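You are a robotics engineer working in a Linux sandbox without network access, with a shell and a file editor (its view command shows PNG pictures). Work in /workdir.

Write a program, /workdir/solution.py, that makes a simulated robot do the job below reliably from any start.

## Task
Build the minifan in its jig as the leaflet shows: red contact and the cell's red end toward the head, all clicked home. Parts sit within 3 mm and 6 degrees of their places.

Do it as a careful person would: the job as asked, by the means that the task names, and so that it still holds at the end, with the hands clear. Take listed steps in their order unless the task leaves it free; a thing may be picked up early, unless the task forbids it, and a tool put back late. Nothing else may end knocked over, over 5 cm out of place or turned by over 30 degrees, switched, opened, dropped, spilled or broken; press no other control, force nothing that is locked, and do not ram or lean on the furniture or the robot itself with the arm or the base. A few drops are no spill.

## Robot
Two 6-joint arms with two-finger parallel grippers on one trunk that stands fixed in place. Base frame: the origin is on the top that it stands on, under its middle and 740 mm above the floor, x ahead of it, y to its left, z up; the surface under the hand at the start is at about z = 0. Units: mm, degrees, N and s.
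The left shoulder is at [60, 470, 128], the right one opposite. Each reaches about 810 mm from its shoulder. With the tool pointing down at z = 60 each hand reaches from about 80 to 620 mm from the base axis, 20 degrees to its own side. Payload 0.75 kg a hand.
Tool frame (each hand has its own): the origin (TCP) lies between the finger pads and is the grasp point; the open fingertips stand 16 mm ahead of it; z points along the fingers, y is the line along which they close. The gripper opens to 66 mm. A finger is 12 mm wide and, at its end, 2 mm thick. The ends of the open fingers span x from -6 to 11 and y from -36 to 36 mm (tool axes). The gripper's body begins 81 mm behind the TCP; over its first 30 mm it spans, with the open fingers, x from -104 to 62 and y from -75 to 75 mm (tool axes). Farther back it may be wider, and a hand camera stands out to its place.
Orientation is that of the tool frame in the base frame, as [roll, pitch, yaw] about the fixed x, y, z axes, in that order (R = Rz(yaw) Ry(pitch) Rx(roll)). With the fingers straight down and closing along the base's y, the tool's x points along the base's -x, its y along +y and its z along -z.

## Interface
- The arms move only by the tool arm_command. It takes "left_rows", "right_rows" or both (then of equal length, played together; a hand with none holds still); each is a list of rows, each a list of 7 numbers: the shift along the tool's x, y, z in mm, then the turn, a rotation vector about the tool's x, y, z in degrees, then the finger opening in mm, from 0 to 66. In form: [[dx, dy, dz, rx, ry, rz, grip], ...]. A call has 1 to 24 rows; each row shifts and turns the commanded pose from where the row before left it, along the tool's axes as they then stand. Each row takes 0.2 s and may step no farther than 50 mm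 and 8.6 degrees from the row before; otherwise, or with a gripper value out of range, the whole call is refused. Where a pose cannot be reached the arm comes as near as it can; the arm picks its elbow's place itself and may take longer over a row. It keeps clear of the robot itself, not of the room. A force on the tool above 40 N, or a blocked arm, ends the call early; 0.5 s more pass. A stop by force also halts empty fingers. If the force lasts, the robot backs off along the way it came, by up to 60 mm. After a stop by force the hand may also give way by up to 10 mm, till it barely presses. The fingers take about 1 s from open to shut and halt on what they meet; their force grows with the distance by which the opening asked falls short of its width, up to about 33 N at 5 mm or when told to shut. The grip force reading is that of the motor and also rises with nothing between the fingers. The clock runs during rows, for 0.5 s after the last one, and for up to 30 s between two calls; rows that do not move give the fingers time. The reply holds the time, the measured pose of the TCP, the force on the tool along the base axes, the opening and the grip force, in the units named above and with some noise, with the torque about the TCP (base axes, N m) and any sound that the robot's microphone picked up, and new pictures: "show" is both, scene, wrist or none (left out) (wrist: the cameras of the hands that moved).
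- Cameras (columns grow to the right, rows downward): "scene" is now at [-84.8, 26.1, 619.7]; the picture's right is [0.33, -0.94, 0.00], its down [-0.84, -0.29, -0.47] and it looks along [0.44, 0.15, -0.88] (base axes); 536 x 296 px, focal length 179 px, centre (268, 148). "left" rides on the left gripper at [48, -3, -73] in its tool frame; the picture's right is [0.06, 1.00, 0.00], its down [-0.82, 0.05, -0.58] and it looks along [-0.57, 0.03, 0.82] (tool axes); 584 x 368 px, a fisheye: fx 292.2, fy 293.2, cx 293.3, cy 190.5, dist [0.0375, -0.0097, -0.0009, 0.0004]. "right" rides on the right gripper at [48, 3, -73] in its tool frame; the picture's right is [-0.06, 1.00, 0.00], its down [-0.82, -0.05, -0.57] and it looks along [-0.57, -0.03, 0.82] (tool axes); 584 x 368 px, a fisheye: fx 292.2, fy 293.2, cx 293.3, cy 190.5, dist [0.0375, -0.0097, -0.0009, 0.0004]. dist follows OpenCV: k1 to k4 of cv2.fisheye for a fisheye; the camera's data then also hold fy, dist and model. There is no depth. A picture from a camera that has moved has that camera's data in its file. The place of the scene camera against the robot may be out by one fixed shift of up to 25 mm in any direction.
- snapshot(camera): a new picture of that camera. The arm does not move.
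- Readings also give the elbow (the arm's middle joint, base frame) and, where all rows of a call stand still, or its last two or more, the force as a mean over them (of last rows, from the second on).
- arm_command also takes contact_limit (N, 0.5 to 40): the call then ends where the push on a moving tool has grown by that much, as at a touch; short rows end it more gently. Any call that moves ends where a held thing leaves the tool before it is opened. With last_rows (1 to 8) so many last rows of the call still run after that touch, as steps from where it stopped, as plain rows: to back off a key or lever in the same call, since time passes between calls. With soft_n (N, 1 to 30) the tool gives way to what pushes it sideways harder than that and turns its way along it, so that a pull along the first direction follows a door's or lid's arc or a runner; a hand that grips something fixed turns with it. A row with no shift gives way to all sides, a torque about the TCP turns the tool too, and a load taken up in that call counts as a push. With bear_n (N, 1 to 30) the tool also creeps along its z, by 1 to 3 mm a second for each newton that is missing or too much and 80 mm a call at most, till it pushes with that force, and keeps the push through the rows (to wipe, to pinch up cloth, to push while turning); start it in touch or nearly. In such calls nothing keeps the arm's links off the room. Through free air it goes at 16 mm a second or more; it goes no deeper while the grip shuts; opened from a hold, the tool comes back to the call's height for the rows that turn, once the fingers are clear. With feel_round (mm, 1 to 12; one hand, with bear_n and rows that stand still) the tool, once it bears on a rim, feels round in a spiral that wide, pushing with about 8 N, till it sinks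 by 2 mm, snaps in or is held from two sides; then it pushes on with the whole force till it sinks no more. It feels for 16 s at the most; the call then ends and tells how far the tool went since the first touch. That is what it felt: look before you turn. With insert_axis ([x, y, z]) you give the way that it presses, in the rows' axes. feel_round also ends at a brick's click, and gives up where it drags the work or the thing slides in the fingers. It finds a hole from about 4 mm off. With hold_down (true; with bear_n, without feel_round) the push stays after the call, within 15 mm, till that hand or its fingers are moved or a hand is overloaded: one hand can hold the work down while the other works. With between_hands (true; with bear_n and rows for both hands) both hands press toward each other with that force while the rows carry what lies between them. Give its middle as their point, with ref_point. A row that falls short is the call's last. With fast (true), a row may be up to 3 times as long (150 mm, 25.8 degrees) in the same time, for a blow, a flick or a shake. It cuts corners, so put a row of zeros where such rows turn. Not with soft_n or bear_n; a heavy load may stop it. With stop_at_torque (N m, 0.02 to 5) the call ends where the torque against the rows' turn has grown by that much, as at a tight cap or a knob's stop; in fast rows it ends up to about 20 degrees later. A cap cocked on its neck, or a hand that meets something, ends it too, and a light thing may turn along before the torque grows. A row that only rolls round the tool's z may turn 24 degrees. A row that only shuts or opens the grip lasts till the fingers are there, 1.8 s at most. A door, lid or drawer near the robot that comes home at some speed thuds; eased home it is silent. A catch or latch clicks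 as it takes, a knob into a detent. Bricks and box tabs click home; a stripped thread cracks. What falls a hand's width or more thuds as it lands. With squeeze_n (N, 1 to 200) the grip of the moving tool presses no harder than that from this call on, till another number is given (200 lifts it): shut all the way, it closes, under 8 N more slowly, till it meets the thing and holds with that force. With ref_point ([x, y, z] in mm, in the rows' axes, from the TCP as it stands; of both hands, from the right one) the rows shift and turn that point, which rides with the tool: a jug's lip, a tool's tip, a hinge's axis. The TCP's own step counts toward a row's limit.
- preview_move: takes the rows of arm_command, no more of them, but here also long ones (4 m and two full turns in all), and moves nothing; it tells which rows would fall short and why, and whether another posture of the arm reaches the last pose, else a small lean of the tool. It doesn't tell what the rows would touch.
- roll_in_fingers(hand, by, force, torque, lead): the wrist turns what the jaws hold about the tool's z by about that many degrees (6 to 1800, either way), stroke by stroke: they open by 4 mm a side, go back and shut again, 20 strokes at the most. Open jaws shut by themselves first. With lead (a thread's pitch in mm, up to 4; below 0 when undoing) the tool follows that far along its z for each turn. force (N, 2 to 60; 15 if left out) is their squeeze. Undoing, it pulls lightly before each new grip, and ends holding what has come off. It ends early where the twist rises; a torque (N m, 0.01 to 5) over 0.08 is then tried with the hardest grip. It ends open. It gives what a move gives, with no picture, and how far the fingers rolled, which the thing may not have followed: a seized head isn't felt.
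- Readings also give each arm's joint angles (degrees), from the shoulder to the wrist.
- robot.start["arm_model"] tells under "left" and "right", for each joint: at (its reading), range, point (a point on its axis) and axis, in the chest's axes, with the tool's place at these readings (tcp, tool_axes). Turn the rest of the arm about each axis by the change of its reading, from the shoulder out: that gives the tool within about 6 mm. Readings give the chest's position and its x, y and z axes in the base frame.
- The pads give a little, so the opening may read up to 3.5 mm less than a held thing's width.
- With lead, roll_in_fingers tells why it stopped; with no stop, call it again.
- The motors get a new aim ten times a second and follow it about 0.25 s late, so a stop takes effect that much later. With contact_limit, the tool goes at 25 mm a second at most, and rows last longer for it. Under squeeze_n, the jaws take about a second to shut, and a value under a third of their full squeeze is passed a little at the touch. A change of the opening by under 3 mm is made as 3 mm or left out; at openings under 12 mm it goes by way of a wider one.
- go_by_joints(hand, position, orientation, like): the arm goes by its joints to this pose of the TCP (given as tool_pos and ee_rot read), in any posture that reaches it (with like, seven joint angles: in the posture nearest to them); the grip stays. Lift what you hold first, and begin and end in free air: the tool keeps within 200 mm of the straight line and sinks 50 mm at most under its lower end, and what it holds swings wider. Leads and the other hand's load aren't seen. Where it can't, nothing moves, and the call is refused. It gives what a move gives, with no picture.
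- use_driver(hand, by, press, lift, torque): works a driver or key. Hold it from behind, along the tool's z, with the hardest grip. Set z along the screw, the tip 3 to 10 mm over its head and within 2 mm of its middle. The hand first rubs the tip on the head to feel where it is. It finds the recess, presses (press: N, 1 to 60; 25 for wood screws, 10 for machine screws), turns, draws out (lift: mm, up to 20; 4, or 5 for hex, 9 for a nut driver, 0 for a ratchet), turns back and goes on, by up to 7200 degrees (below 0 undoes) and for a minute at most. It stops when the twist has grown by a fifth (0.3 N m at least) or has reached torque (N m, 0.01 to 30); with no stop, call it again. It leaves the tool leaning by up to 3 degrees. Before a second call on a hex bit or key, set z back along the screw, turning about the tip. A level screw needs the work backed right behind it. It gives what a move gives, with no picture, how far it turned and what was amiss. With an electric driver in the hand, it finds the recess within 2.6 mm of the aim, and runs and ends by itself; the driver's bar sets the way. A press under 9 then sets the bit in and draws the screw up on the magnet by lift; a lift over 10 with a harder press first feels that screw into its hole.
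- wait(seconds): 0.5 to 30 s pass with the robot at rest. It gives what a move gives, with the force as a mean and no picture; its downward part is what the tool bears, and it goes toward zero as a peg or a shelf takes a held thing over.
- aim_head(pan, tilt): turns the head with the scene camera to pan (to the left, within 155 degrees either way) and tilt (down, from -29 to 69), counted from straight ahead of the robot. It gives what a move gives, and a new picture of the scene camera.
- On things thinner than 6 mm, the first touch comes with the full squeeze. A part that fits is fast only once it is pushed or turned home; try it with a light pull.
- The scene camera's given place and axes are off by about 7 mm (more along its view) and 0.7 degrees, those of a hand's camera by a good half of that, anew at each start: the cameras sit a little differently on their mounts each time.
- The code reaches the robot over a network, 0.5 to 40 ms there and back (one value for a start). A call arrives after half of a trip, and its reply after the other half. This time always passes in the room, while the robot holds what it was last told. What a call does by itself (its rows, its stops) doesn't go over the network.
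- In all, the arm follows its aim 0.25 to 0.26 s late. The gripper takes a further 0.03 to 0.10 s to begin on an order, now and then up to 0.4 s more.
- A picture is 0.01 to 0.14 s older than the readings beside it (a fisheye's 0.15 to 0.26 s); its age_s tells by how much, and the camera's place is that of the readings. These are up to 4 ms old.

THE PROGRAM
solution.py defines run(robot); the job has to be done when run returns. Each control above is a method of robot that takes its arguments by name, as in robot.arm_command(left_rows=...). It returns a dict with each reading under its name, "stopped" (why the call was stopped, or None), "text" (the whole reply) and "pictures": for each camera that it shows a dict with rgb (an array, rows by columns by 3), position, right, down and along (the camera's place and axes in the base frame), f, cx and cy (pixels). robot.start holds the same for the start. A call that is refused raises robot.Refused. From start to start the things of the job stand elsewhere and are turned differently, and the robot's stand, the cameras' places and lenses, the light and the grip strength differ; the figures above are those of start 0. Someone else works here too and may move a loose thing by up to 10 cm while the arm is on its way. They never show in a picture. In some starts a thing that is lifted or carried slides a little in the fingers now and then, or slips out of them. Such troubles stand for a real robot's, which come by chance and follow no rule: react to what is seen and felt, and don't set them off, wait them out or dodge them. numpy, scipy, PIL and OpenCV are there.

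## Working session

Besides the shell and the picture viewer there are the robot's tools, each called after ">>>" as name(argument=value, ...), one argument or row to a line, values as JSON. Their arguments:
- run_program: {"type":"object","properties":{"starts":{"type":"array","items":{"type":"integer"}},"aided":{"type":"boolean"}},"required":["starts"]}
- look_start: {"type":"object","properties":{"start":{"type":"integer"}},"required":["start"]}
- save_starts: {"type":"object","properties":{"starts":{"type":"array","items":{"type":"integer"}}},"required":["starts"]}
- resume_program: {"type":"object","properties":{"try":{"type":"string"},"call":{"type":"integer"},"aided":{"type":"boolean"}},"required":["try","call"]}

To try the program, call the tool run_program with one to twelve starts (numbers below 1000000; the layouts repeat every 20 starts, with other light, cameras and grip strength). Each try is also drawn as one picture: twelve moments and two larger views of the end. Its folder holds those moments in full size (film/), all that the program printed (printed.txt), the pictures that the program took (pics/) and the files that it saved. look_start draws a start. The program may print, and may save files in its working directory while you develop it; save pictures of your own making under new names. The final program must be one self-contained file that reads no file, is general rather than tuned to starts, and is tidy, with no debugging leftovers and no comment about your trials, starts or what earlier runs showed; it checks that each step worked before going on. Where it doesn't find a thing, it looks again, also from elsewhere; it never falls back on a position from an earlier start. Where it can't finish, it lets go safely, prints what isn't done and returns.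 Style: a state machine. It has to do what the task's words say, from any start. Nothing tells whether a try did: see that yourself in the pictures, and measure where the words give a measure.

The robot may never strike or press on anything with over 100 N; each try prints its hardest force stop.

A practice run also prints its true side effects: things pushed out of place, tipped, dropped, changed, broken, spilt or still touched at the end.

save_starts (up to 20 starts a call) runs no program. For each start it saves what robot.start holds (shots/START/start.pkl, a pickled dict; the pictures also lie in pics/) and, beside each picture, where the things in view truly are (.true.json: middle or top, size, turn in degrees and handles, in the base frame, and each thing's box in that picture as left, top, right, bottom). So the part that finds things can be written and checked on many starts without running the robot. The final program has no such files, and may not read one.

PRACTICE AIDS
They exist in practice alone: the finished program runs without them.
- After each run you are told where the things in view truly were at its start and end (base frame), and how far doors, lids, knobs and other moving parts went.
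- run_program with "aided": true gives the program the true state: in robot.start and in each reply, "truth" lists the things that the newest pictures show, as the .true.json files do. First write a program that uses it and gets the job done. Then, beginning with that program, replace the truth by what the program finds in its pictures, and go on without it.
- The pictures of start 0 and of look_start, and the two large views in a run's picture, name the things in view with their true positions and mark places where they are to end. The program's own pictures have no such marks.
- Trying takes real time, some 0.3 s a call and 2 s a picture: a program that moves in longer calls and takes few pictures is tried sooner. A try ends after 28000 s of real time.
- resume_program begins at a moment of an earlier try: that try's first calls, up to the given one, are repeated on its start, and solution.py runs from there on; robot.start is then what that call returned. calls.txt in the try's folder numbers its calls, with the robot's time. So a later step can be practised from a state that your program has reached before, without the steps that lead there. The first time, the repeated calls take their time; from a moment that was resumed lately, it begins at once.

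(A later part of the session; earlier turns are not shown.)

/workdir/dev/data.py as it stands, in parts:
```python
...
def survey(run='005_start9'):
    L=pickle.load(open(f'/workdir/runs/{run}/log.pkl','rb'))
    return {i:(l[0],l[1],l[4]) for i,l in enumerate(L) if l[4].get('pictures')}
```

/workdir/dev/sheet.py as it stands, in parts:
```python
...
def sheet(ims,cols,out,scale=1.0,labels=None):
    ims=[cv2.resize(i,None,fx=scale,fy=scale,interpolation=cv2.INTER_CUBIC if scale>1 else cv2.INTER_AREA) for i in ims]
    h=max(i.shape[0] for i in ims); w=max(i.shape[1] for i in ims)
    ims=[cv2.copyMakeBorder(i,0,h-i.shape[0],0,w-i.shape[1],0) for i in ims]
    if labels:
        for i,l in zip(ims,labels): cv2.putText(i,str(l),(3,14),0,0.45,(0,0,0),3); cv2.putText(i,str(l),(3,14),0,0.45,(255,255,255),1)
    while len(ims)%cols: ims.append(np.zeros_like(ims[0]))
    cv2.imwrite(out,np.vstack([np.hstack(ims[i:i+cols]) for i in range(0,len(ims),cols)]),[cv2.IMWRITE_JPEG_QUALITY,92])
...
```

```bash
cd /workdir; cat dev/lib.py dev/kin.py dev/data.py dev/base0.py dev/sheet.py; cat solution.py | tail -70
```

```text
import sys,time; sys.path.insert(0,'/workdir/dev')
import glob
for f in sorted(glob.glob('/workdir/src/[abc]_*.py')): exec(compile(open(f).read(),f,'exec'))
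from data import *; from sheet import sheet
np.set_printoptions(linewidth=200,suppress=True,precision=2)
def lenses(p): return {k:Lens(p,k) for k in (1,2)}
def overlay(fit,zoom=2,crop=None,gamma=1):
    rgb=(255*(fit.rgb/255.)**gamma).astype(np.uint8)
    im=cv2.resize(rgb[:,:,::-1],None,fx=zoom,fy=zoom,interpolation=cv2.INTER_CUBIC)
    px,n,res,w,model,seen=fit.debug; k=fit.rgb.shape[1]/model.shape[1]
    for p,l in zip(px,fit.likeness):
        q=np.rint((p+.5)*k*zoom-.5).astype(int); cv2.circle(im,tuple(map(int,q)),1 if zoom>2 else 0,(0,255,0) if l>0.6 else (0,0,255),-1)
    if crop: x0,y0,x1,y1=[int(c*zoom) for c in crop]; im=im[y0:y1,x0:x1]
    return im.copy()
def ortho(rgb,lens,T,xs,ys,z,res):
    X,Y=np.meshgrid(np.arange(xs[0],xs[1],1/res),np.arange(ys[1],ys[0],-1/res))
    px=lens.project(apply(T,np.dstack([X,Y,0*X+z]))).astype(np.float32)
    return cv2.remap(rgb[:,:,::-1],px[...,0],px[...,1],cv2.INTER_CUBIC)
def grid(im,xs,ys,res,step=10):
    im=im.copy()
    for x in np.arange(np.ceil(xs[0]/step)*step,xs[1],step):
        u=int(round((x-xs[0])*res)); cv2.line(im,(u,0),(u,8),(255,255,255),1); cv2.putText(im,'%d'%x,(u+2,18),0,0.36,(255,255,255),1)
        for y in np.arange(np.ceil(ys[0]/step)*step,ys[1],step): cv2.circle(im,(u,int(round((ys[1]-y)*res))),1,(0,255,255),-1)
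    for y in np.arange(np.ceil(ys[0]/step)*step,ys[1],step):
        cv2.putText(im,'%d'%y,(1,int((ys[1]-y)*res)+4),0,0.36,(255,255,255),1)
    return im
def hand_bodies(T,gap): return [(FINGERS[s],T@pose((0,s*gap/2,0))) for s in (1,-1)]
def fit_hand(r,side,L,prev=None):
    p=r['pictures'][side]; H=inv(campose(p))@pose(r[side+'_tool_pos'],r[side+'_ee_rot']); gap=r[side+'_finger_gap']
    bg=[box('wood',(-900,900),(-900,900),(300,301))]
    f=Fit(p['rgb'],L,lambda x:hand_bodies(H@twist(x),gap)+[(bg,np.eye(4))],[4,4,4,.5,.5,.5],np.array([0,0,-1.]),['wide','near','fine','fine'])
    return H@twist(f.x),f
import numpy as np, pickle
from scipy.spatial.transform import Rotation as Rot
from scipy.optimize import least_squares
M=pickle.load(open('/workdir/shots/0/start.pkl','rb'))['arm_model']
IDX=[0,1,3,4,5,6]
def fk(side,q):
    m=M[side]; R=np.eye(3); t=np.zeros(3)
    for i,a in zip(IDX,q):
        ax=np.array(m['axis'][i]); p=np.array(m['point'][i])
        Ri=Rot.from_rotvec(ax/np.linalg.norm(ax)*np.radians(a-m['at'][i])).as_matrix()
        t=t+R@(p-Ri@p); R=R@Ri
    return R@np.array(m['tcp'])+t+[0,0,128], R@np.array(m['tool_axes']).T
def ik(side,p,R,q0=(45,30,50,0,90,0)):
    def res(q):
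        a,B=fk(side,q); return np.r_[a-p,200*Rot.from_matrix(B@R.T).as_rotvec()]
    best=None
    for j in (q0[5],-120,120):
        s=least_squares(res,list(q0[:5])+[j],bounds=([-175,-104,2,-100,-105,-175],[175,70,178,100,126,175]))
        if best is None or s.cost<best.cost-1e-6: best=s
    return best.x.round(0), round(np.sqrt(2*best.cost),1)
def wd(side,p,R): return np.linalg.norm(np.array(p)-200*R[:,2]-[60,470 if side=='left' else -470,128])
def ikx(side,p,R,q0):
    def res(q):
        a,B=fk(side,q); return np.r_[a-p,200*Rot.from_matrix(B@R.T).as_rotvec()]
    return least_squares(res,q0).x
def jac(side,q):
    p,R=fk(side,q); J=np.zeros((6,6))
    for i in range(6):
        d=np.zeros(6); d[i]=.01; a,B=fk(side,q+d); J[:,i]=np.r_[(a-p)/1000,Rot.from_matrix(B@R.T).as_rotvec()]/np.radians(.01)
    return J
import pickle,numpy as np
def campose(p):
    T=np.eye(4); R=np.c_[p['right'],p['down'],p['along']]; u,_,v=np.linalg.svd(R); T[:3,:3]=u@v; T[:3,3]=p['position']; return T
def survey(run='005_start9'):
    L=pickle.load(open(f'/workdir/runs/{run}/log.pkl','rb'))
    return {i:(l[0],l[1],l[4]) for i,l in enumerate(L) if l[4].get('pictures')}
import numpy as np, cv2, pickle, time
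from scipy.spatial.transform import Rotation as Rot
def rpy(a): return Rot.from_euler('xyz', a, degrees=True).as_matrix()
R0 = np.diag([-1., 1., -1.])
def down(yaw=0, pitch=0, roll=0):
    return rpy([0,0,yaw]) @ rpy([0,-pitch,0]) @ rpy([roll,0,0]) @ R0
LOG=[]
class Arm:
    def __init__(s, robot, side):
        s.robot=robot; s.side=side; s.take(robot.start); s.cp=s.p.copy(); s.cR=s.R.copy(); s.grip=66
    def take(s, r):
        s.r=r; s.p=np.array(r[s.side+'_tool_pos']); s.R=rpy(r[s.side+'_ee_rot']); s.f=np.array(r[s.side+'_force'])
    def rows(s, p, R, grip, step=40, astep=8):
        rv=Rot.from_matrix(s.cR.T@R).as_rotvec()
        n=int(max(1,np.ceil(np.linalg.norm(p-s.cp)/step),np.ceil(np.degrees(np.linalg.norm(rv))/astep)))
        out=[]; d=(p-s.cp)/n
        for i in range(n):
            Ri=s.cR@Rot.from_rotvec(rv*i/n).as_matrix()
            out.append([*map(float,Ri.T@d),*map(float,np.degrees(rv/n)),float(grip)])
        s.cp=np.array(p,float); s.cR=R.copy(); s.grip=grip
        return out
    def go(s, p, R=None, grip=None, show=False, hold=0, step=40, tag='', **kw):
        rows=s.rows(np.array(p,float), s.cR if R is None else R, s.grip if grip is None else grip, step)
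        rows+= [[0,0,0,0,0,0,s.grip]]*hold
        while rows:
            a,rows=rows[:24],rows[24:]
            k=dict(kw)
            if show and not rows: k['show']='wrist'
            r=s.robot.arm_command(**{s.side+'_rows':a},**k)
        s.take(r)
        e=np.degrees(Rot.from_matrix(s.R@s.cR.T).as_rotvec())
        print(tag,s.side,'t',r['t'],'cmd',s.cp.round(1),'err',(s.p-s.cp).round(1),e.round(1),'f',s.f,'gap',r[s.side+'_finger_gap'],r[s.side+'_gripper_force'],r['stopped'])
        LOG.append((tag,s.side,s.cp.copy(),s.cR.copy(),r))
        return r
def dump(): pickle.dump(LOG,open('log.pkl','wb'))
import sys,cv2,numpy as np,glob
def sheet(ims,cols,out,scale=1.0,labels=None):
    ims=[cv2.resize(i,None,fx=scale,fy=scale,interpolation=cv2.INTER_CUBIC if scale>1 else cv2.INTER_AREA) for i in ims]
    h=max(i.shape[0] for i in ims); w=max(i.shape[1] for i in ims)
    ims=[cv2.copyMakeBorder(i,0,h-i.shape[0],0,w-i.shape[1],0) for i in ims]
    if labels:
        for i,l in zip(ims,labels): cv2.putText(i,str(l),(3,14),0,0.45,(0,0,0),3); cv2.putText(i,str(l),(3,14),0,0.45,(255,255,255),1)
    while len(ims)%cols: ims.append(np.zeros_like(ims[0]))
    cv2.imwrite(out,np.vstack([np.hstack(ims[i:i+cols]) for i in range(0,len(ims),cols)]),[cv2.IMWRITE_JPEG_QUALITY,92])
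if __name__=='__main__':
    cols=int(sys.argv[1]); sc=float(sys.argv[2]); fs=sys.argv[3:]
    sheet([cv2.imread(f) for f in fs],cols,'/workdir/pics/a.png',sc,[f.split('/')[-1][:-4] for f in fs])
import numpy as np, cv2, pickle, time
from scipy.spatial.transform import Rotation as Rot
def rpy(a): return Rot.from_euler('xyz', a, degrees=True).as_matrix()
R0 = np.diag([-1., 1., -1.])
def down(yaw=0, pitch=0, roll=0):
    return rpy([0,0,yaw]) @ rpy([0,-pitch,0]) @ rpy([roll,0,0]) @ R0
LOG=[]
class Arm:
    def __init__(s, robot, side):
        s.robot=robot; s.side=side; s.take(robot.start); s.cp=s.p.copy(); s.cR=s.R.copy(); s.grip=66
    def take(s, r):
        s.r=r; s.p=np.array(r[s.side+'_tool_pos']); s.R=rpy(r[s.side+'_ee_rot']); s.f=np.array(r[s.side+'_force'])
    def rows(s, p, R, grip, step=40, astep=8):
        rv=Rot.from_matrix(s.cR.T@R).as_rotvec()
        n=int(max(1,np.ceil(np.linalg.norm(p-s.cp)/step),np.ceil(np.degrees(np.linalg.norm(rv))/astep)))
        out=[]; d=(p-s.cp)/n
        for i in range(n):
            Ri=s.cR@Rot.from_rotvec(rv*i/n).as_matrix()
            out.append([*map(float,Ri.T@d),*map(float,np.degrees(rv/n)),float(grip)])
        s.cp=np.array(p,float); s.cR=R.copy(); s.grip=grip
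        return out
    def go(s, p, R=None, grip=None, show=False, hold=0, step=40, tag='', **kw):
        rows=s.rows(np.array(p,float), s.cR if R is None else R, s.grip if grip is None else grip, step)
        rows+= [[0,0,0,0,0,0,s.grip]]*hold
        while rows:
            a,rows=rows[:24],rows[24:]
            k=dict(kw)
            if show and not rows: k['show']='wrist'
            r=s.robot.arm_command(**{s.side+'_rows':a},**k)
        s.take(r)
        e=np.degrees(Rot.from_matrix(s.R@s.cR.T).as_rotvec())
        print(tag,s.side,'t',r['t'],'cmd',s.cp.round(1),'err',(s.p-s.cp).round(1),e.round(1),'f',s.f,'gap',r[s.side+'_finger_gap'],r[s.side+'_gripper_force'],r['stopped'])
        LOG.append((tag,s.side,s.cp.copy(),s.cR.copy(),r))
        return r
def dump(): pickle.dump(LOG,open('log.pkl','wb'))
def flip(lean,az=0): return rpy([0,0,az])@down(0,lean)@rpy([0,0,180])
def run(robot):
    L=Arm(robot,'left'); A=Arm(robot,'right')
    A.go([250,-330,200])
    L.go([350,250,200],down(-90)); L.go([350,200,200],down(-179))
    P=np.array([410,160,70.])
    L.go(P,flip(20),grip=0,hold=6,show=True)
    for i in range(30):
        r=L.go(L.cp-[0,0,4],tag='press',hold=2)
        if L.f[2]>26 or np.linalg.norm(L.f)>30: break
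    L.go(L.cp,show=True,tag='p')
    while L.cp[2]<70: L.go(L.cp+[0,0,8],tag='up',hold=2)
    L.go([410,160,42],hold=2,tag='x')
    for n in (8,15,25):
        r=robot.arm_command(left_rows=[[0]*7]*10,bear_n=n); print(r['text'])
    dump()
```

```bash
cd /workdir; cat dev/t4.py dev/t3.py; python3 -c "
import pickle,numpy as np
b=pickle.load(open('dev/bundle.pkl','rb')); print(type(b)); 
d=b[0] if isinstance(b,(tuple,list)) else b
print({k:round(float(v),1) for k,v in d.items()})
s=pickle.load(open('shots/0/start.pkl','rb')); print(s.keys()); print(s['arm_model']); print({k:(v if k!='rgb' else v.shape) for k,v in s['pictures']['left'].items()})
"; cat shots/0/pics/000_scene.true.json | head -c 4000
```

```text
import sys; sys.argv=sys.argv[:1]
from bundle import *
import kin
from scipy.optimize import least_squares
M=build(D); obs={'left':[],'right':[]}
for i in S:
    f,place,W=fitview(i,M); r=S[i][2]; s=S[i][1]
    Tr=pose(r[s+'_tool_pos'],r[s+'_ee_rot']); q=kin.ikx(s,Tr[:3,3],Tr[:3,:3],np.array(r[s+'_joint angles'])[kin.IDX])
    C=inv(Tr)@campose(r['pictures'][s])
    obs[s].append((q,J@inv(f.W)@inv(C),f.error,i))
    if i in (53,31):
        ims=[ortho(r['pictures'][s]['rgb'],L[1],f.W@M['rotor'][1]@turned(-90+72*k)@pose((0,0,4.5),(20,0,0)),(5,50),(-16,16),0,7) for k in range(5)]
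        globals()['im%d'%i]=[grid(a,(5,50),(-16,16),7,5) for a in ims]
sheet(im53+im31,5,'../pics/a.png')
pickle.dump(obs,open('obs.pkl','wb'))
def FK(s,q):
    p,R=kin.fk(s,q); T=np.eye(4); T[:3,:3]=R; T[:3,3]=p; return T
for s in obs:
  for mode in (0,1,2):
    def res(v):
        o=[]
        for q,T,e,i in obs[s]:
            dq=v[:6].copy()
            if mode>=1: dq+=v[12:18]*kin.jac(s,q)[2]*2
            B=twist(v[18:24]) if mode==2 else np.eye(4)
            d=untwist(B@FK(s,q+dq)@twist(v[6:12])@inv(T)); P=B@FK(s,q+dq)@twist(v[6:12])
            o.append(np.r_[P[:3,3]-T[:3,3],d[3:]*3])
        return np.r_[np.ravel(o),v[:6]/10,v[6:9]/10,v[9:12]/1,v[12:18]/5,v[18:21]/10,v[21:]/3]
    a=least_squares(res,np.zeros(24),max_nfev=8); R=a.fun[:-24].reshape(-1,6)
    print(s,mode,a.x[:12 if mode==0 else 18 if mode==1 else 24],'rms',R.std(0)/[1,1,1,3,3,3])
import sys; sys.argv=sys.argv[:1]
from bundle import *
M=build(D); ims=[]
for i in S:
    f,place,W=fitview(i,M); r=S[i][2]; s=S[i][1]
    if i%3==0: print(i,s[0],r[s+'_tool_pos'],f.x)
    if i in (11,31,53,32,29,6,9,2,30,5,36,60):
        big=i in (31,53,32,6,5,36,60)
        c=(190,100,390,280) if big else (240,145,340,235); z=2 if big else 4
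        if i==36: c=(190,150,390,330)
        ims.append(overlay(f,z,c))
        if i in (11,31,32,6):
            m=colour_in(f.drawing,f.rgb.astype(np.float32)).astype(np.uint8)[c[1]:c[3],c[0]:c[2],::-1]; ims.append(cv2.resize(m,None,fx=z,fy=z))
sheet(ims,4,'../pics/a.png')
<class 'tuple'>
{'b_x0': -226.7, 'b_x1': 83.0, 's_R': 52.1, 's_r': 49.6, 's_h': 16.0, 's_hub': 19.8, 's_fl': 2.6, 's_cupR': 14.6, 's_cupr': 12.2, 's_cuph': 6.8, 's_sp': 1.3, 's_m0': 33.9, 's_m1': 35.9, 's_tail': -177.4, 's_w': 20.1, 's_wi': 17.9, 's_wh': 9.5, 's_notch': 4.7, 's_tin': -175.7, 's_a0': -164.1, 's_a1': -161.7, 's_a2': -157.2, 's_a3': -152.1, 's_b0': -84.9, 's_b1': -87.6, 's_b2': -91.8, 's_b3': -97.0, 's_sy': 13.2, 's_by': 9.3, 's_bh': 9.4, 's_px': -169.7, 's_pr': 2.0, 's_ph': 11.8, 's_qx': -60.5, 's_qy': 9.5, 's_qr': 1.7, 's_qh': 9.6, 's_sh': 5.1, 's_sr': 3.2, 's_l0': -80.0, 's_l1': -77.0, 's_ly': 8.0, 's_plus': -104.9, 's_minus': -145.9, 's_ml': 6.3, 's_mw': 1.4, 'j_h': 6.9, 'j_r0': 52.7, 'j_r1': 65.8, 'j_w': 11.2, 'j_a1': 62.4, 'j_a2': 135.0, 'j_w2': 10.9, 'j_r2': 66.1, 'j_x0': -76.1, 'j_x1': -56.8, 'j_y': 58.9, 'j_x2': -172.0, 'j_x3': -139.9, 'j_y2': 34.0, 'j_in': 20.1, 'motor_R': 12.0, 'motor_h': 12.3, 'motor_r1': 3.7, 'motor_h1': 16.3, 'motor_r2': 2.4, 'motor_h2': 24.5, 'clamp_R': 17.3, 'clamp_h': 15.3, 'clamp_r': 4.8, 'rotor_R': 12.6, 'rotor_h': 14.6, 'rotor_z': 4.5, 'rotor_p': 19.9, 'rotor_L': 44.0, 'rotor_w': 10.8, 'rotor_w0': 4.4, 'rotor_m': 34.5, 'rotor_w1': 5.2, 'rotor_a': -0.1, 'rotor_x': 17.2, 'rotor_y': 155.1, 'grille_R': 52.1, 'grille_r': 49.5, 'grille_z0': 3.9, 'grille_z1': 27.5, 'grille_t': 2.3, 'grille_hub': 19.2, 'grille_b': 12.9, 'grille_h': 36.7, 'grille_sp': 1.4, 'grille_m0': 33.8, 'grille_m1': 36.0, 'grille_lip': 49.3, 'grille_x': 6.1, 'grille_y': 290.1, 'cap_R':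 15.7, 'cap_h': 11.2, 'pcb_X': 11.8, 'pcb_Y': 14.0, 'pcb_t': 2.1, 'pcb_hx': 7.5, 'pcb_hy': 9.4, 'pcb_hr': 2.1, 'pcb_sx': 0.1, 'pcb_s': 6.0, 'pcb_sh': 10.1, 'pcb_r': 2.4, 'pcb_h': 14.6, 'pcb_u': -8.0, 'pcb_uy': 3.6, 'pcb_uh': 4.4, 'button_R': 6.5, 'button_h': 11.5, 'cover_X': 15.2, 'cover_Y': 20.0, 'cover_h': 19.9, 'cover_r': 7.1, 'cover_z': 4.3, 'cover_hx': -0.1, 'lid_X': 47.1, 'lid_Y': 20.0, 'lid_h': 20.1, 'lid_z': 4.4, 'eye_x0': 4.6, 'eye_x1': 15.4, 'eye_Y': 7.1, 'eye_h': 13.1, 'eye_r': 2.2, 'eye_R': 8.2, 'eye_cx': -7.5, 'eye_b': 4.1, 'eye_z0': 1.1, 'eye_z1': 6.7, 'eye_n': 4.2, 'red_X': 1.8, 'red_Y': 12.8, 'red_h': 16.9, 'red_py': 5.1, 'red_pz': 14.5, 'red_HX': 7.4, 'red_HY': 18.4, 'red_hx': 2.6, 'red_hy': 14.0, 'red_Hh': 5.8, 'cell_R': 9.1, 'cell_L': 32.4, 'cell_e': 21.3, 'cell_HX': 25.9, 'cell_HY': 13.1, 'cell_hy': 7.5, 'cell_Hh': 4.8}
dict_keys(['stopped', 'text', 't', 'left_tool_pos', 'left_ee_rot', 'left_force', 'left_moment', 'left_finger_gap', 'left_gripper_force', 'left_joint angles', 'left_elbow', 'right_tool_pos', 'right_ee_rot', 'right_force', 'right_moment', 'right_finger_gap', 'right_gripper_force', 'right_joint angles', 'right_elbow', 'chest position', 'chest axes', 'head pan, tilt', 'pictures', 'arm_model'])
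{'left': {'at': [10.15, 6.37, 0.0, 81.6, -0.12, 92.87, 10.03], 'range': [[-175.0, 175.0], [-104.0, 70.0], [0.0, 0.0], [2.0, 178.0], [-175.0, 175.0], [-105.0, 126.0], [-175.0, 175.0]], 'point': [[60.0, 470.0, -48.0], [60.0, 470.0, 0.0], [60.0, 470.0, 0.0], [151.0, 453.7, 291.6], [347.8, 418.5, 298.7], [446.1, 400.8, 302.2], [444.7, 401.3, 197.5]], 'axis': [[0.0, 0.0, -1.0], [0.1763, 0.9843, 0.0], [0.0, 0.0, 0.0], [0.1763, 0.9843, 0.0], [-0.9837, 0.1762, -0.0355], [0.1762, 0.9843, 0.0021], [0.014, -0.0047, 0.9999]], 'slides': [False, False, False, False, False, False, False], 'tcp': [443.4, 401.8, 102.5], 'tool_axes': [[-0.9999, 0.0013, 0.0132], [0.0014, 1.0, 0.0047], [-0.0132, 0.0047, -0.9999]]}, 'right': {'at': [63.72, 42.04, 0.0, 24.95, 0.06, 114.0, 63.5], 'range': [[-175.0, 175.0], [-104.0, 70.0], [0.0, 0.0], [2.0, 178.0], [-175.0, 175.0], [-105.0, 126.0], [-175.0, 175.0]], 'point': [[60.0, -470.0, -48.0], [60.0, -470.0, 0.0], [60.0, -470.0, 0.0], [168.5, -250.2, 183.0], [250.0, -85.1, 261.2], [290.7, -2.6, 300.2], [289.9, -4.2, 195.5]], 'axis': [[0.0, 0.0, 1.0], [-0.8967, 0.4427, 0.0], [0.0, 0.0, 0.0], [-0.8967, 0.4427, 0.0], [0.4075, 0.8253, 0.3909], [-0.8968, 0.4423, 0.0009], [-0.0084, -0.0151, -0.9999]], 'slides': [False, False, False, False, False, False, False], 'tcp': [289.1, -5.6, 100.5], 'tool_axes': [[-1.0, -0.0034, 0.0077], [-0.0035, 0.9999, -0.0151], [-0.0076, -0.0151, -0.9999]]}}
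{'position': array([396.9, 399.1, 303.3]), 'right': array([-0.0591,  0.9983,  0.0056]), 'down': array([0.8244, 0.0458, 0.5642]), 'along': array([ 0.5629,  0.038 , -0.8256]), 'f': 292.2, 'cx': 293.3, 'cy': 190.5, 'fy': 293.2, 'dist': array([ 0.0375, -0.0097, -0.0009,  0.0004]), 'model': 'fisheye', 'age_s': 0.219, 'rgb': (368, 584, 3)}
{"time_s": 0.0, "things": [{"name": "small motor", "centre": [360.0, 195.0, 34.0], "size": [24.0, 24.0, 25.0], "yaw": -90.0, "tilt": 0, "foot_top_z": [21.0, 46.0], "box": [267, 110, 273, 116]}, {"name": "circuit board", "centre": [275.0, 195.0, 29.0], "size": [28.0, 24.0, 15.0], "yaw": -90.0, "tilt": 0, "foot_top_z": [21.0, 36.0], "box": [259, 127, 267, 133]}, {"name": "red contact plate", "centre": [330.0, -50.0, 30.0], "size": [26.0, 4.0, 17.0], "yaw": -90.0, "tilt": 0, "foot_top_z": [21.0, 38.0]}, {"name": "black contact plate", "centre": [330.0, -130.0, 30.0], "size": [26.0, 4.0, 17.0], "yaw": -90.0, "tilt": 0, "foot_top_z": [21.0, 38.0]}, {"name": "battery cell", "centre": [445.0, -230.0, 30.0], "size": [18.0, 65.0, 18.0], "yaw": -90.0, "tilt": 0, "foot_top_z": [21.0, 39.0], "box": [375, 117, 381, 133]}, {"name": "strap eye", "centre": [310.0, -220.0, 28.0], "size": [16.0, 31.0, 13.0], "yaw": -90.0, "tilt": 0, "foot_top_z": [21.0, 34.0], "box": [370, 149, 376, 158]}, {"name": "motor clamp", "centre": [350.0, 275.0, 29.0], "size": [35.0, 35.0, 15.0], "yaw": -90.0, "tilt": 0, "foot_top_z": [21.0, 36.0], "box": [247, 105, 255, 114]}, {"name": "fan rotor", "centre": [463.0, 228.0, 29.0], "size": [83.0, 85.0, 15.0], "yaw": -90.0, "tilt": 0, "foot_top_z": [21.0, 36.0], "box": [261, 87, 280, 102]}, {"name": "fan grille", "centre": [453.0, 365.0, 40.0], "size": [104.0, 104.0, 37.0], "yaw": -90.0, "tilt": 0, "foot_top_z": [21.0, 58.0], "box": [229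, 76, 253, 97]}, {"name": "grille centre cap", "centre": [335.0, 360.0, 27.0], "size": [32.0, 32.0, 12.0], "yaw": -90.0, "tilt": 0, "foot_top_z": [21.0, 33.0], "box": [227, 104, 235, 111]}, {"name": "push button", "centre": [270.0, 275.0, 27.0], "size": [13.0, 13.0, 12.0], "yaw": -90.0, "tilt": 0, "foot_top_z": [21.0, 33.0]}, {"name": "switch cover", "centre": [470.0, -45.0, 31.0], "size": [40.0, 30.0, 20.0], "yaw": -90.0, "tilt": 0, "foot_top_z": [21.0, 41.0], "box": [327, 103, 339, 112]}, {"name": "battery lid", "centre": [447.0, -137.0, 31.0], "size": [40.0, 94.0, 20.0], "yaw": -90.0, "tilt": 0, "foot_top_z": [21.0, 41.0], "box": [348, 107, 362, 129]}, {"name": "minifan shell", "centre": [384.0, 75.0, 29.0], "size": [104.0, 230.0, 16.0], "yaw": -90.0, "tilt": 0, "foot_top_z": [21.0, 37.0], "box": [287, 95, 316, 142]}, {"name": "minifan jig board", "centre": [375.0, 75.0, 14.0], "size": [740.0, 310.0, 28.0], "yaw": -90.0, "tilt": 0, "foot_top_z": [0.0, 28.0], "box": [200, 74, 394, 185]}, {"name": "minifan leaflet", "centre": [646.0, 78.0, 133.0], "size": [420.0, 193.0, 265.0], "yaw": -90.0, "tilt": 0, "foot_top_z": [0.0, 265.0], "box": [265, 2, 390, 101]}]}
```

View /workdir/start0/pics/000_scene.png

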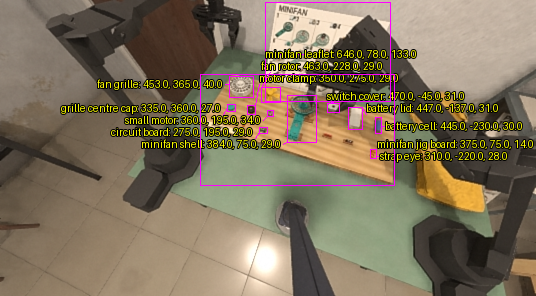

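```bash
cd /workdir/dev; export OMP_NUM_THREADS=1 OPENBLAS_NUM_THREADS=1; cat bundle.py; python3 -c "
from data import *; from sheet import sheet
S=survey()
print([(i,S[i][0],S[i][1]) for i in S])
ims=[S[i][2]['pictures'][S[i][1]]['rgb'][:,:,::-1].copy() for i in (34,36,40,46,50,11)]
sheet(ims,2,'../pics/a.png',1.3,[34,36,40,46,50,11])
"; ls ../runs/004_start8/pics | head -40
```

```text
from lib import *
import os
exec(open('/workdir/dev/pmodel.py').read())
S=survey(); L=lenses(S[45][2]['pictures']['left'])
HH={'left':fit_hand(S[45][2],'left',L)[0],'right':fit_hand(S[15][2],'right',L)[0]}
J=pose((447,75,21))
D=dict(D0); X={}
if os.path.exists('bundle.pkl'): d,X=pickle.load(open('bundle.pkl','rb')); D.update({k:v for k,v in d.items() if k in D})
for a in sys.argv[2:]: k,v=a.split('='); D[k]=D0[k]=float(v)
names=list(D); SP=np.array([8,8,8,2,2,2.])
def fitview(i,M):
    tag,side,r=S[i]; p=r['pictures'][side]; T0=inv(campose(p))@J; Tt=inv(J)@pose(r[side+'_tool_pos'])
    W=lambda x:T0@Tt@twist(x)@inv(Tt)
    place=lambda x,M=M:[(s,W(x)@T) for s,T in M.values()]+hand_bodies(HH[side],66)
    f=Fit(p['rgb'],L,place,SP,T0[:3,2],['near','fine','fine'] if i in X else ['wide','wide','wide','near','near','fine','fine'],X.get(i))
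    X[i]=f.x; f.W=W(f.x); return f,place,W
def prof(m,px,n): return sample(m,px[:,None]+n[:,None]*np.arange(-2.5,2.6,.5)[:,None])
if __name__=='__main__':
  for it in range(int(sys.argv[1])):
    M=build(D); keys=list(M); DL=0.6
    alt={n:build({**D,n:D[n]+DL*(4 if n in('rotor_p',) else 1)},n.split('_')[0]) for n in names}
    A=np.zeros((len(names),)*2); b=np.zeros(len(names)); sup=[]
    for i in S:
        f,place,W=fitview(i,M); f.refine(1,1.0,.5,7); X[i]=f.x
        px,n,res,w,model,seen=f.debug; sup.append(round(float((f.likeness>.6).mean()),2))
        rgb=f.rgb.astype(np.float32); x0=f.x
        rend=lambda bodies:tones(blur(colour_in(Drawing(L[1],bodies,f.up),rgb),1.0))
        bodies=place(x0); m0=rend(bodies); P0=prof(m0,px,n)
        def shift(m):
            P1=prof(m,px,n); G=np.gradient((P0+P1)/2,axis=1)/.5
            return -((P1-P0)*G).sum((1,2))/((G*G).sum((1,2))+1e-5)
        cols={}
        for k,nm in enumerate(names):
            key=nm.split('_')[0]; bi=keys.index(key)
            if (f.body==bi).sum()<(150 if key=='s' else 50): continue
            bb=list(bodies); s,T=alt[nm][key]; bb[bi]=(s,W(x0)@T)
            cols[k]=shift(rend(bb))/(DL*(4 if nm in('rotor_p',) else 1))*(f.body==bi)
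        Jc=f.slopes; ks=list(cols); Jp=np.stack([cols[k] for k in ks],1)
        C=np.linalg.inv(Jc.T@(Jc*w[:,None])+np.diag(SP**-2.)); B=Jp.T@(Jc*w[:,None])
        A[np.ix_(ks,ks)]+=Jp.T@(Jp*w[:,None])-B@C@B.T; b[ks]+=Jp.T@(w*res)
    dx=np.linalg.solve(A+np.eye(len(names))*3,b); sd=np.sqrt(np.diag(np.linalg.inv(A+np.eye(len(names))*.2)))
    for nm,v in zip(names,dx): D[nm]+=float(np.clip(v,-1.5,1.5))
    print(it,np.mean(sup),np.abs(dx).max(),flush=True); pickle.dump((D,X),open('bundle.pkl','wb'))
  print(sup); print(' '.join(f'{n}={D[n]:.1f}'+('?' if s>.4 else '') for n,s in zip(names,sd)))
[(2, 'red', 'right'), (3, 'black', 'right'), (4, 'eye', 'right'), (5, 'cell', 'right'), (6, 'lid', 'right'), (7, 'cover', 'right'), (9, 'cover', 'right'), (10, 'cell', 'right'), (11, 'eye', 'right'), (12, 'black', 'right'), (13, 'red', 'right'), (15, 'red', 'right'), (16, 'black', 'right'), (17, 'eye', 'right'), (18, 'cell', 'right'), (19, 'lid', 'right'), (20, 'cover', 'right'), (21, 'cover', 'right'), (22, 'eye', 'right'), (23, 'black', 'right'), (24, 'red', 'right'), (26, 'cap', 'left'), (27, 'clamp', 'left'), (28, 'button', 'left'), (29, 'pcb', 'left'), (30, 'motor', 'left'), (31, 'rotor', 'left'), (32, 'grille', 'left'), (34, 'shell', 'left'), (35, 'shell', 'left'), (36, 'shell', 'left'), (37, 'shell', 'left'), (39, 'shell', 'left'), (40, 'shell', 'left'), (41, 'shell', 'left'), (42, 'shell', 'left'), (43, 'pcb', 'left'), (45, 'shell', 'left'), (46, 'shell', 'left'), (47, 'shell', 'left'), (48, 'shell', 'left'), (49, 'shell', 'left'), (50, 'shell', 'left'), (51, 'shell', 'left'), (52, 'shell', 'left'), (53, 'rotor', 'left'), (54, 'motor', 'left'), (55, 'pcb', 'left'), (56, 'button', 'left'), (57, 'clamp', 'left'), (58, 'cap', 'left'), (60, 'grille', 'left')]
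000_left.json
000_left.png
000_right.json
000_right.png
000_scene.json
000_scene.png
008_left.json
008_left.png
009_left.json
009_left.png
010_left.json
010_left.png
011_left.json
011_left.png
013_left.json
013_left.png
014_left.json
014_left.png
016_left.json
016_left.png
017_left.json
017_left.png
019_left.json
019_left.png
020_left.json
020_left.png
021_left.json
021_left.png
023_left.json
023_left.png
025_left.json
025_left.png
026_left.json
026_left.png
027_left.json
027_left.png
028_left.json
028_left.png
```

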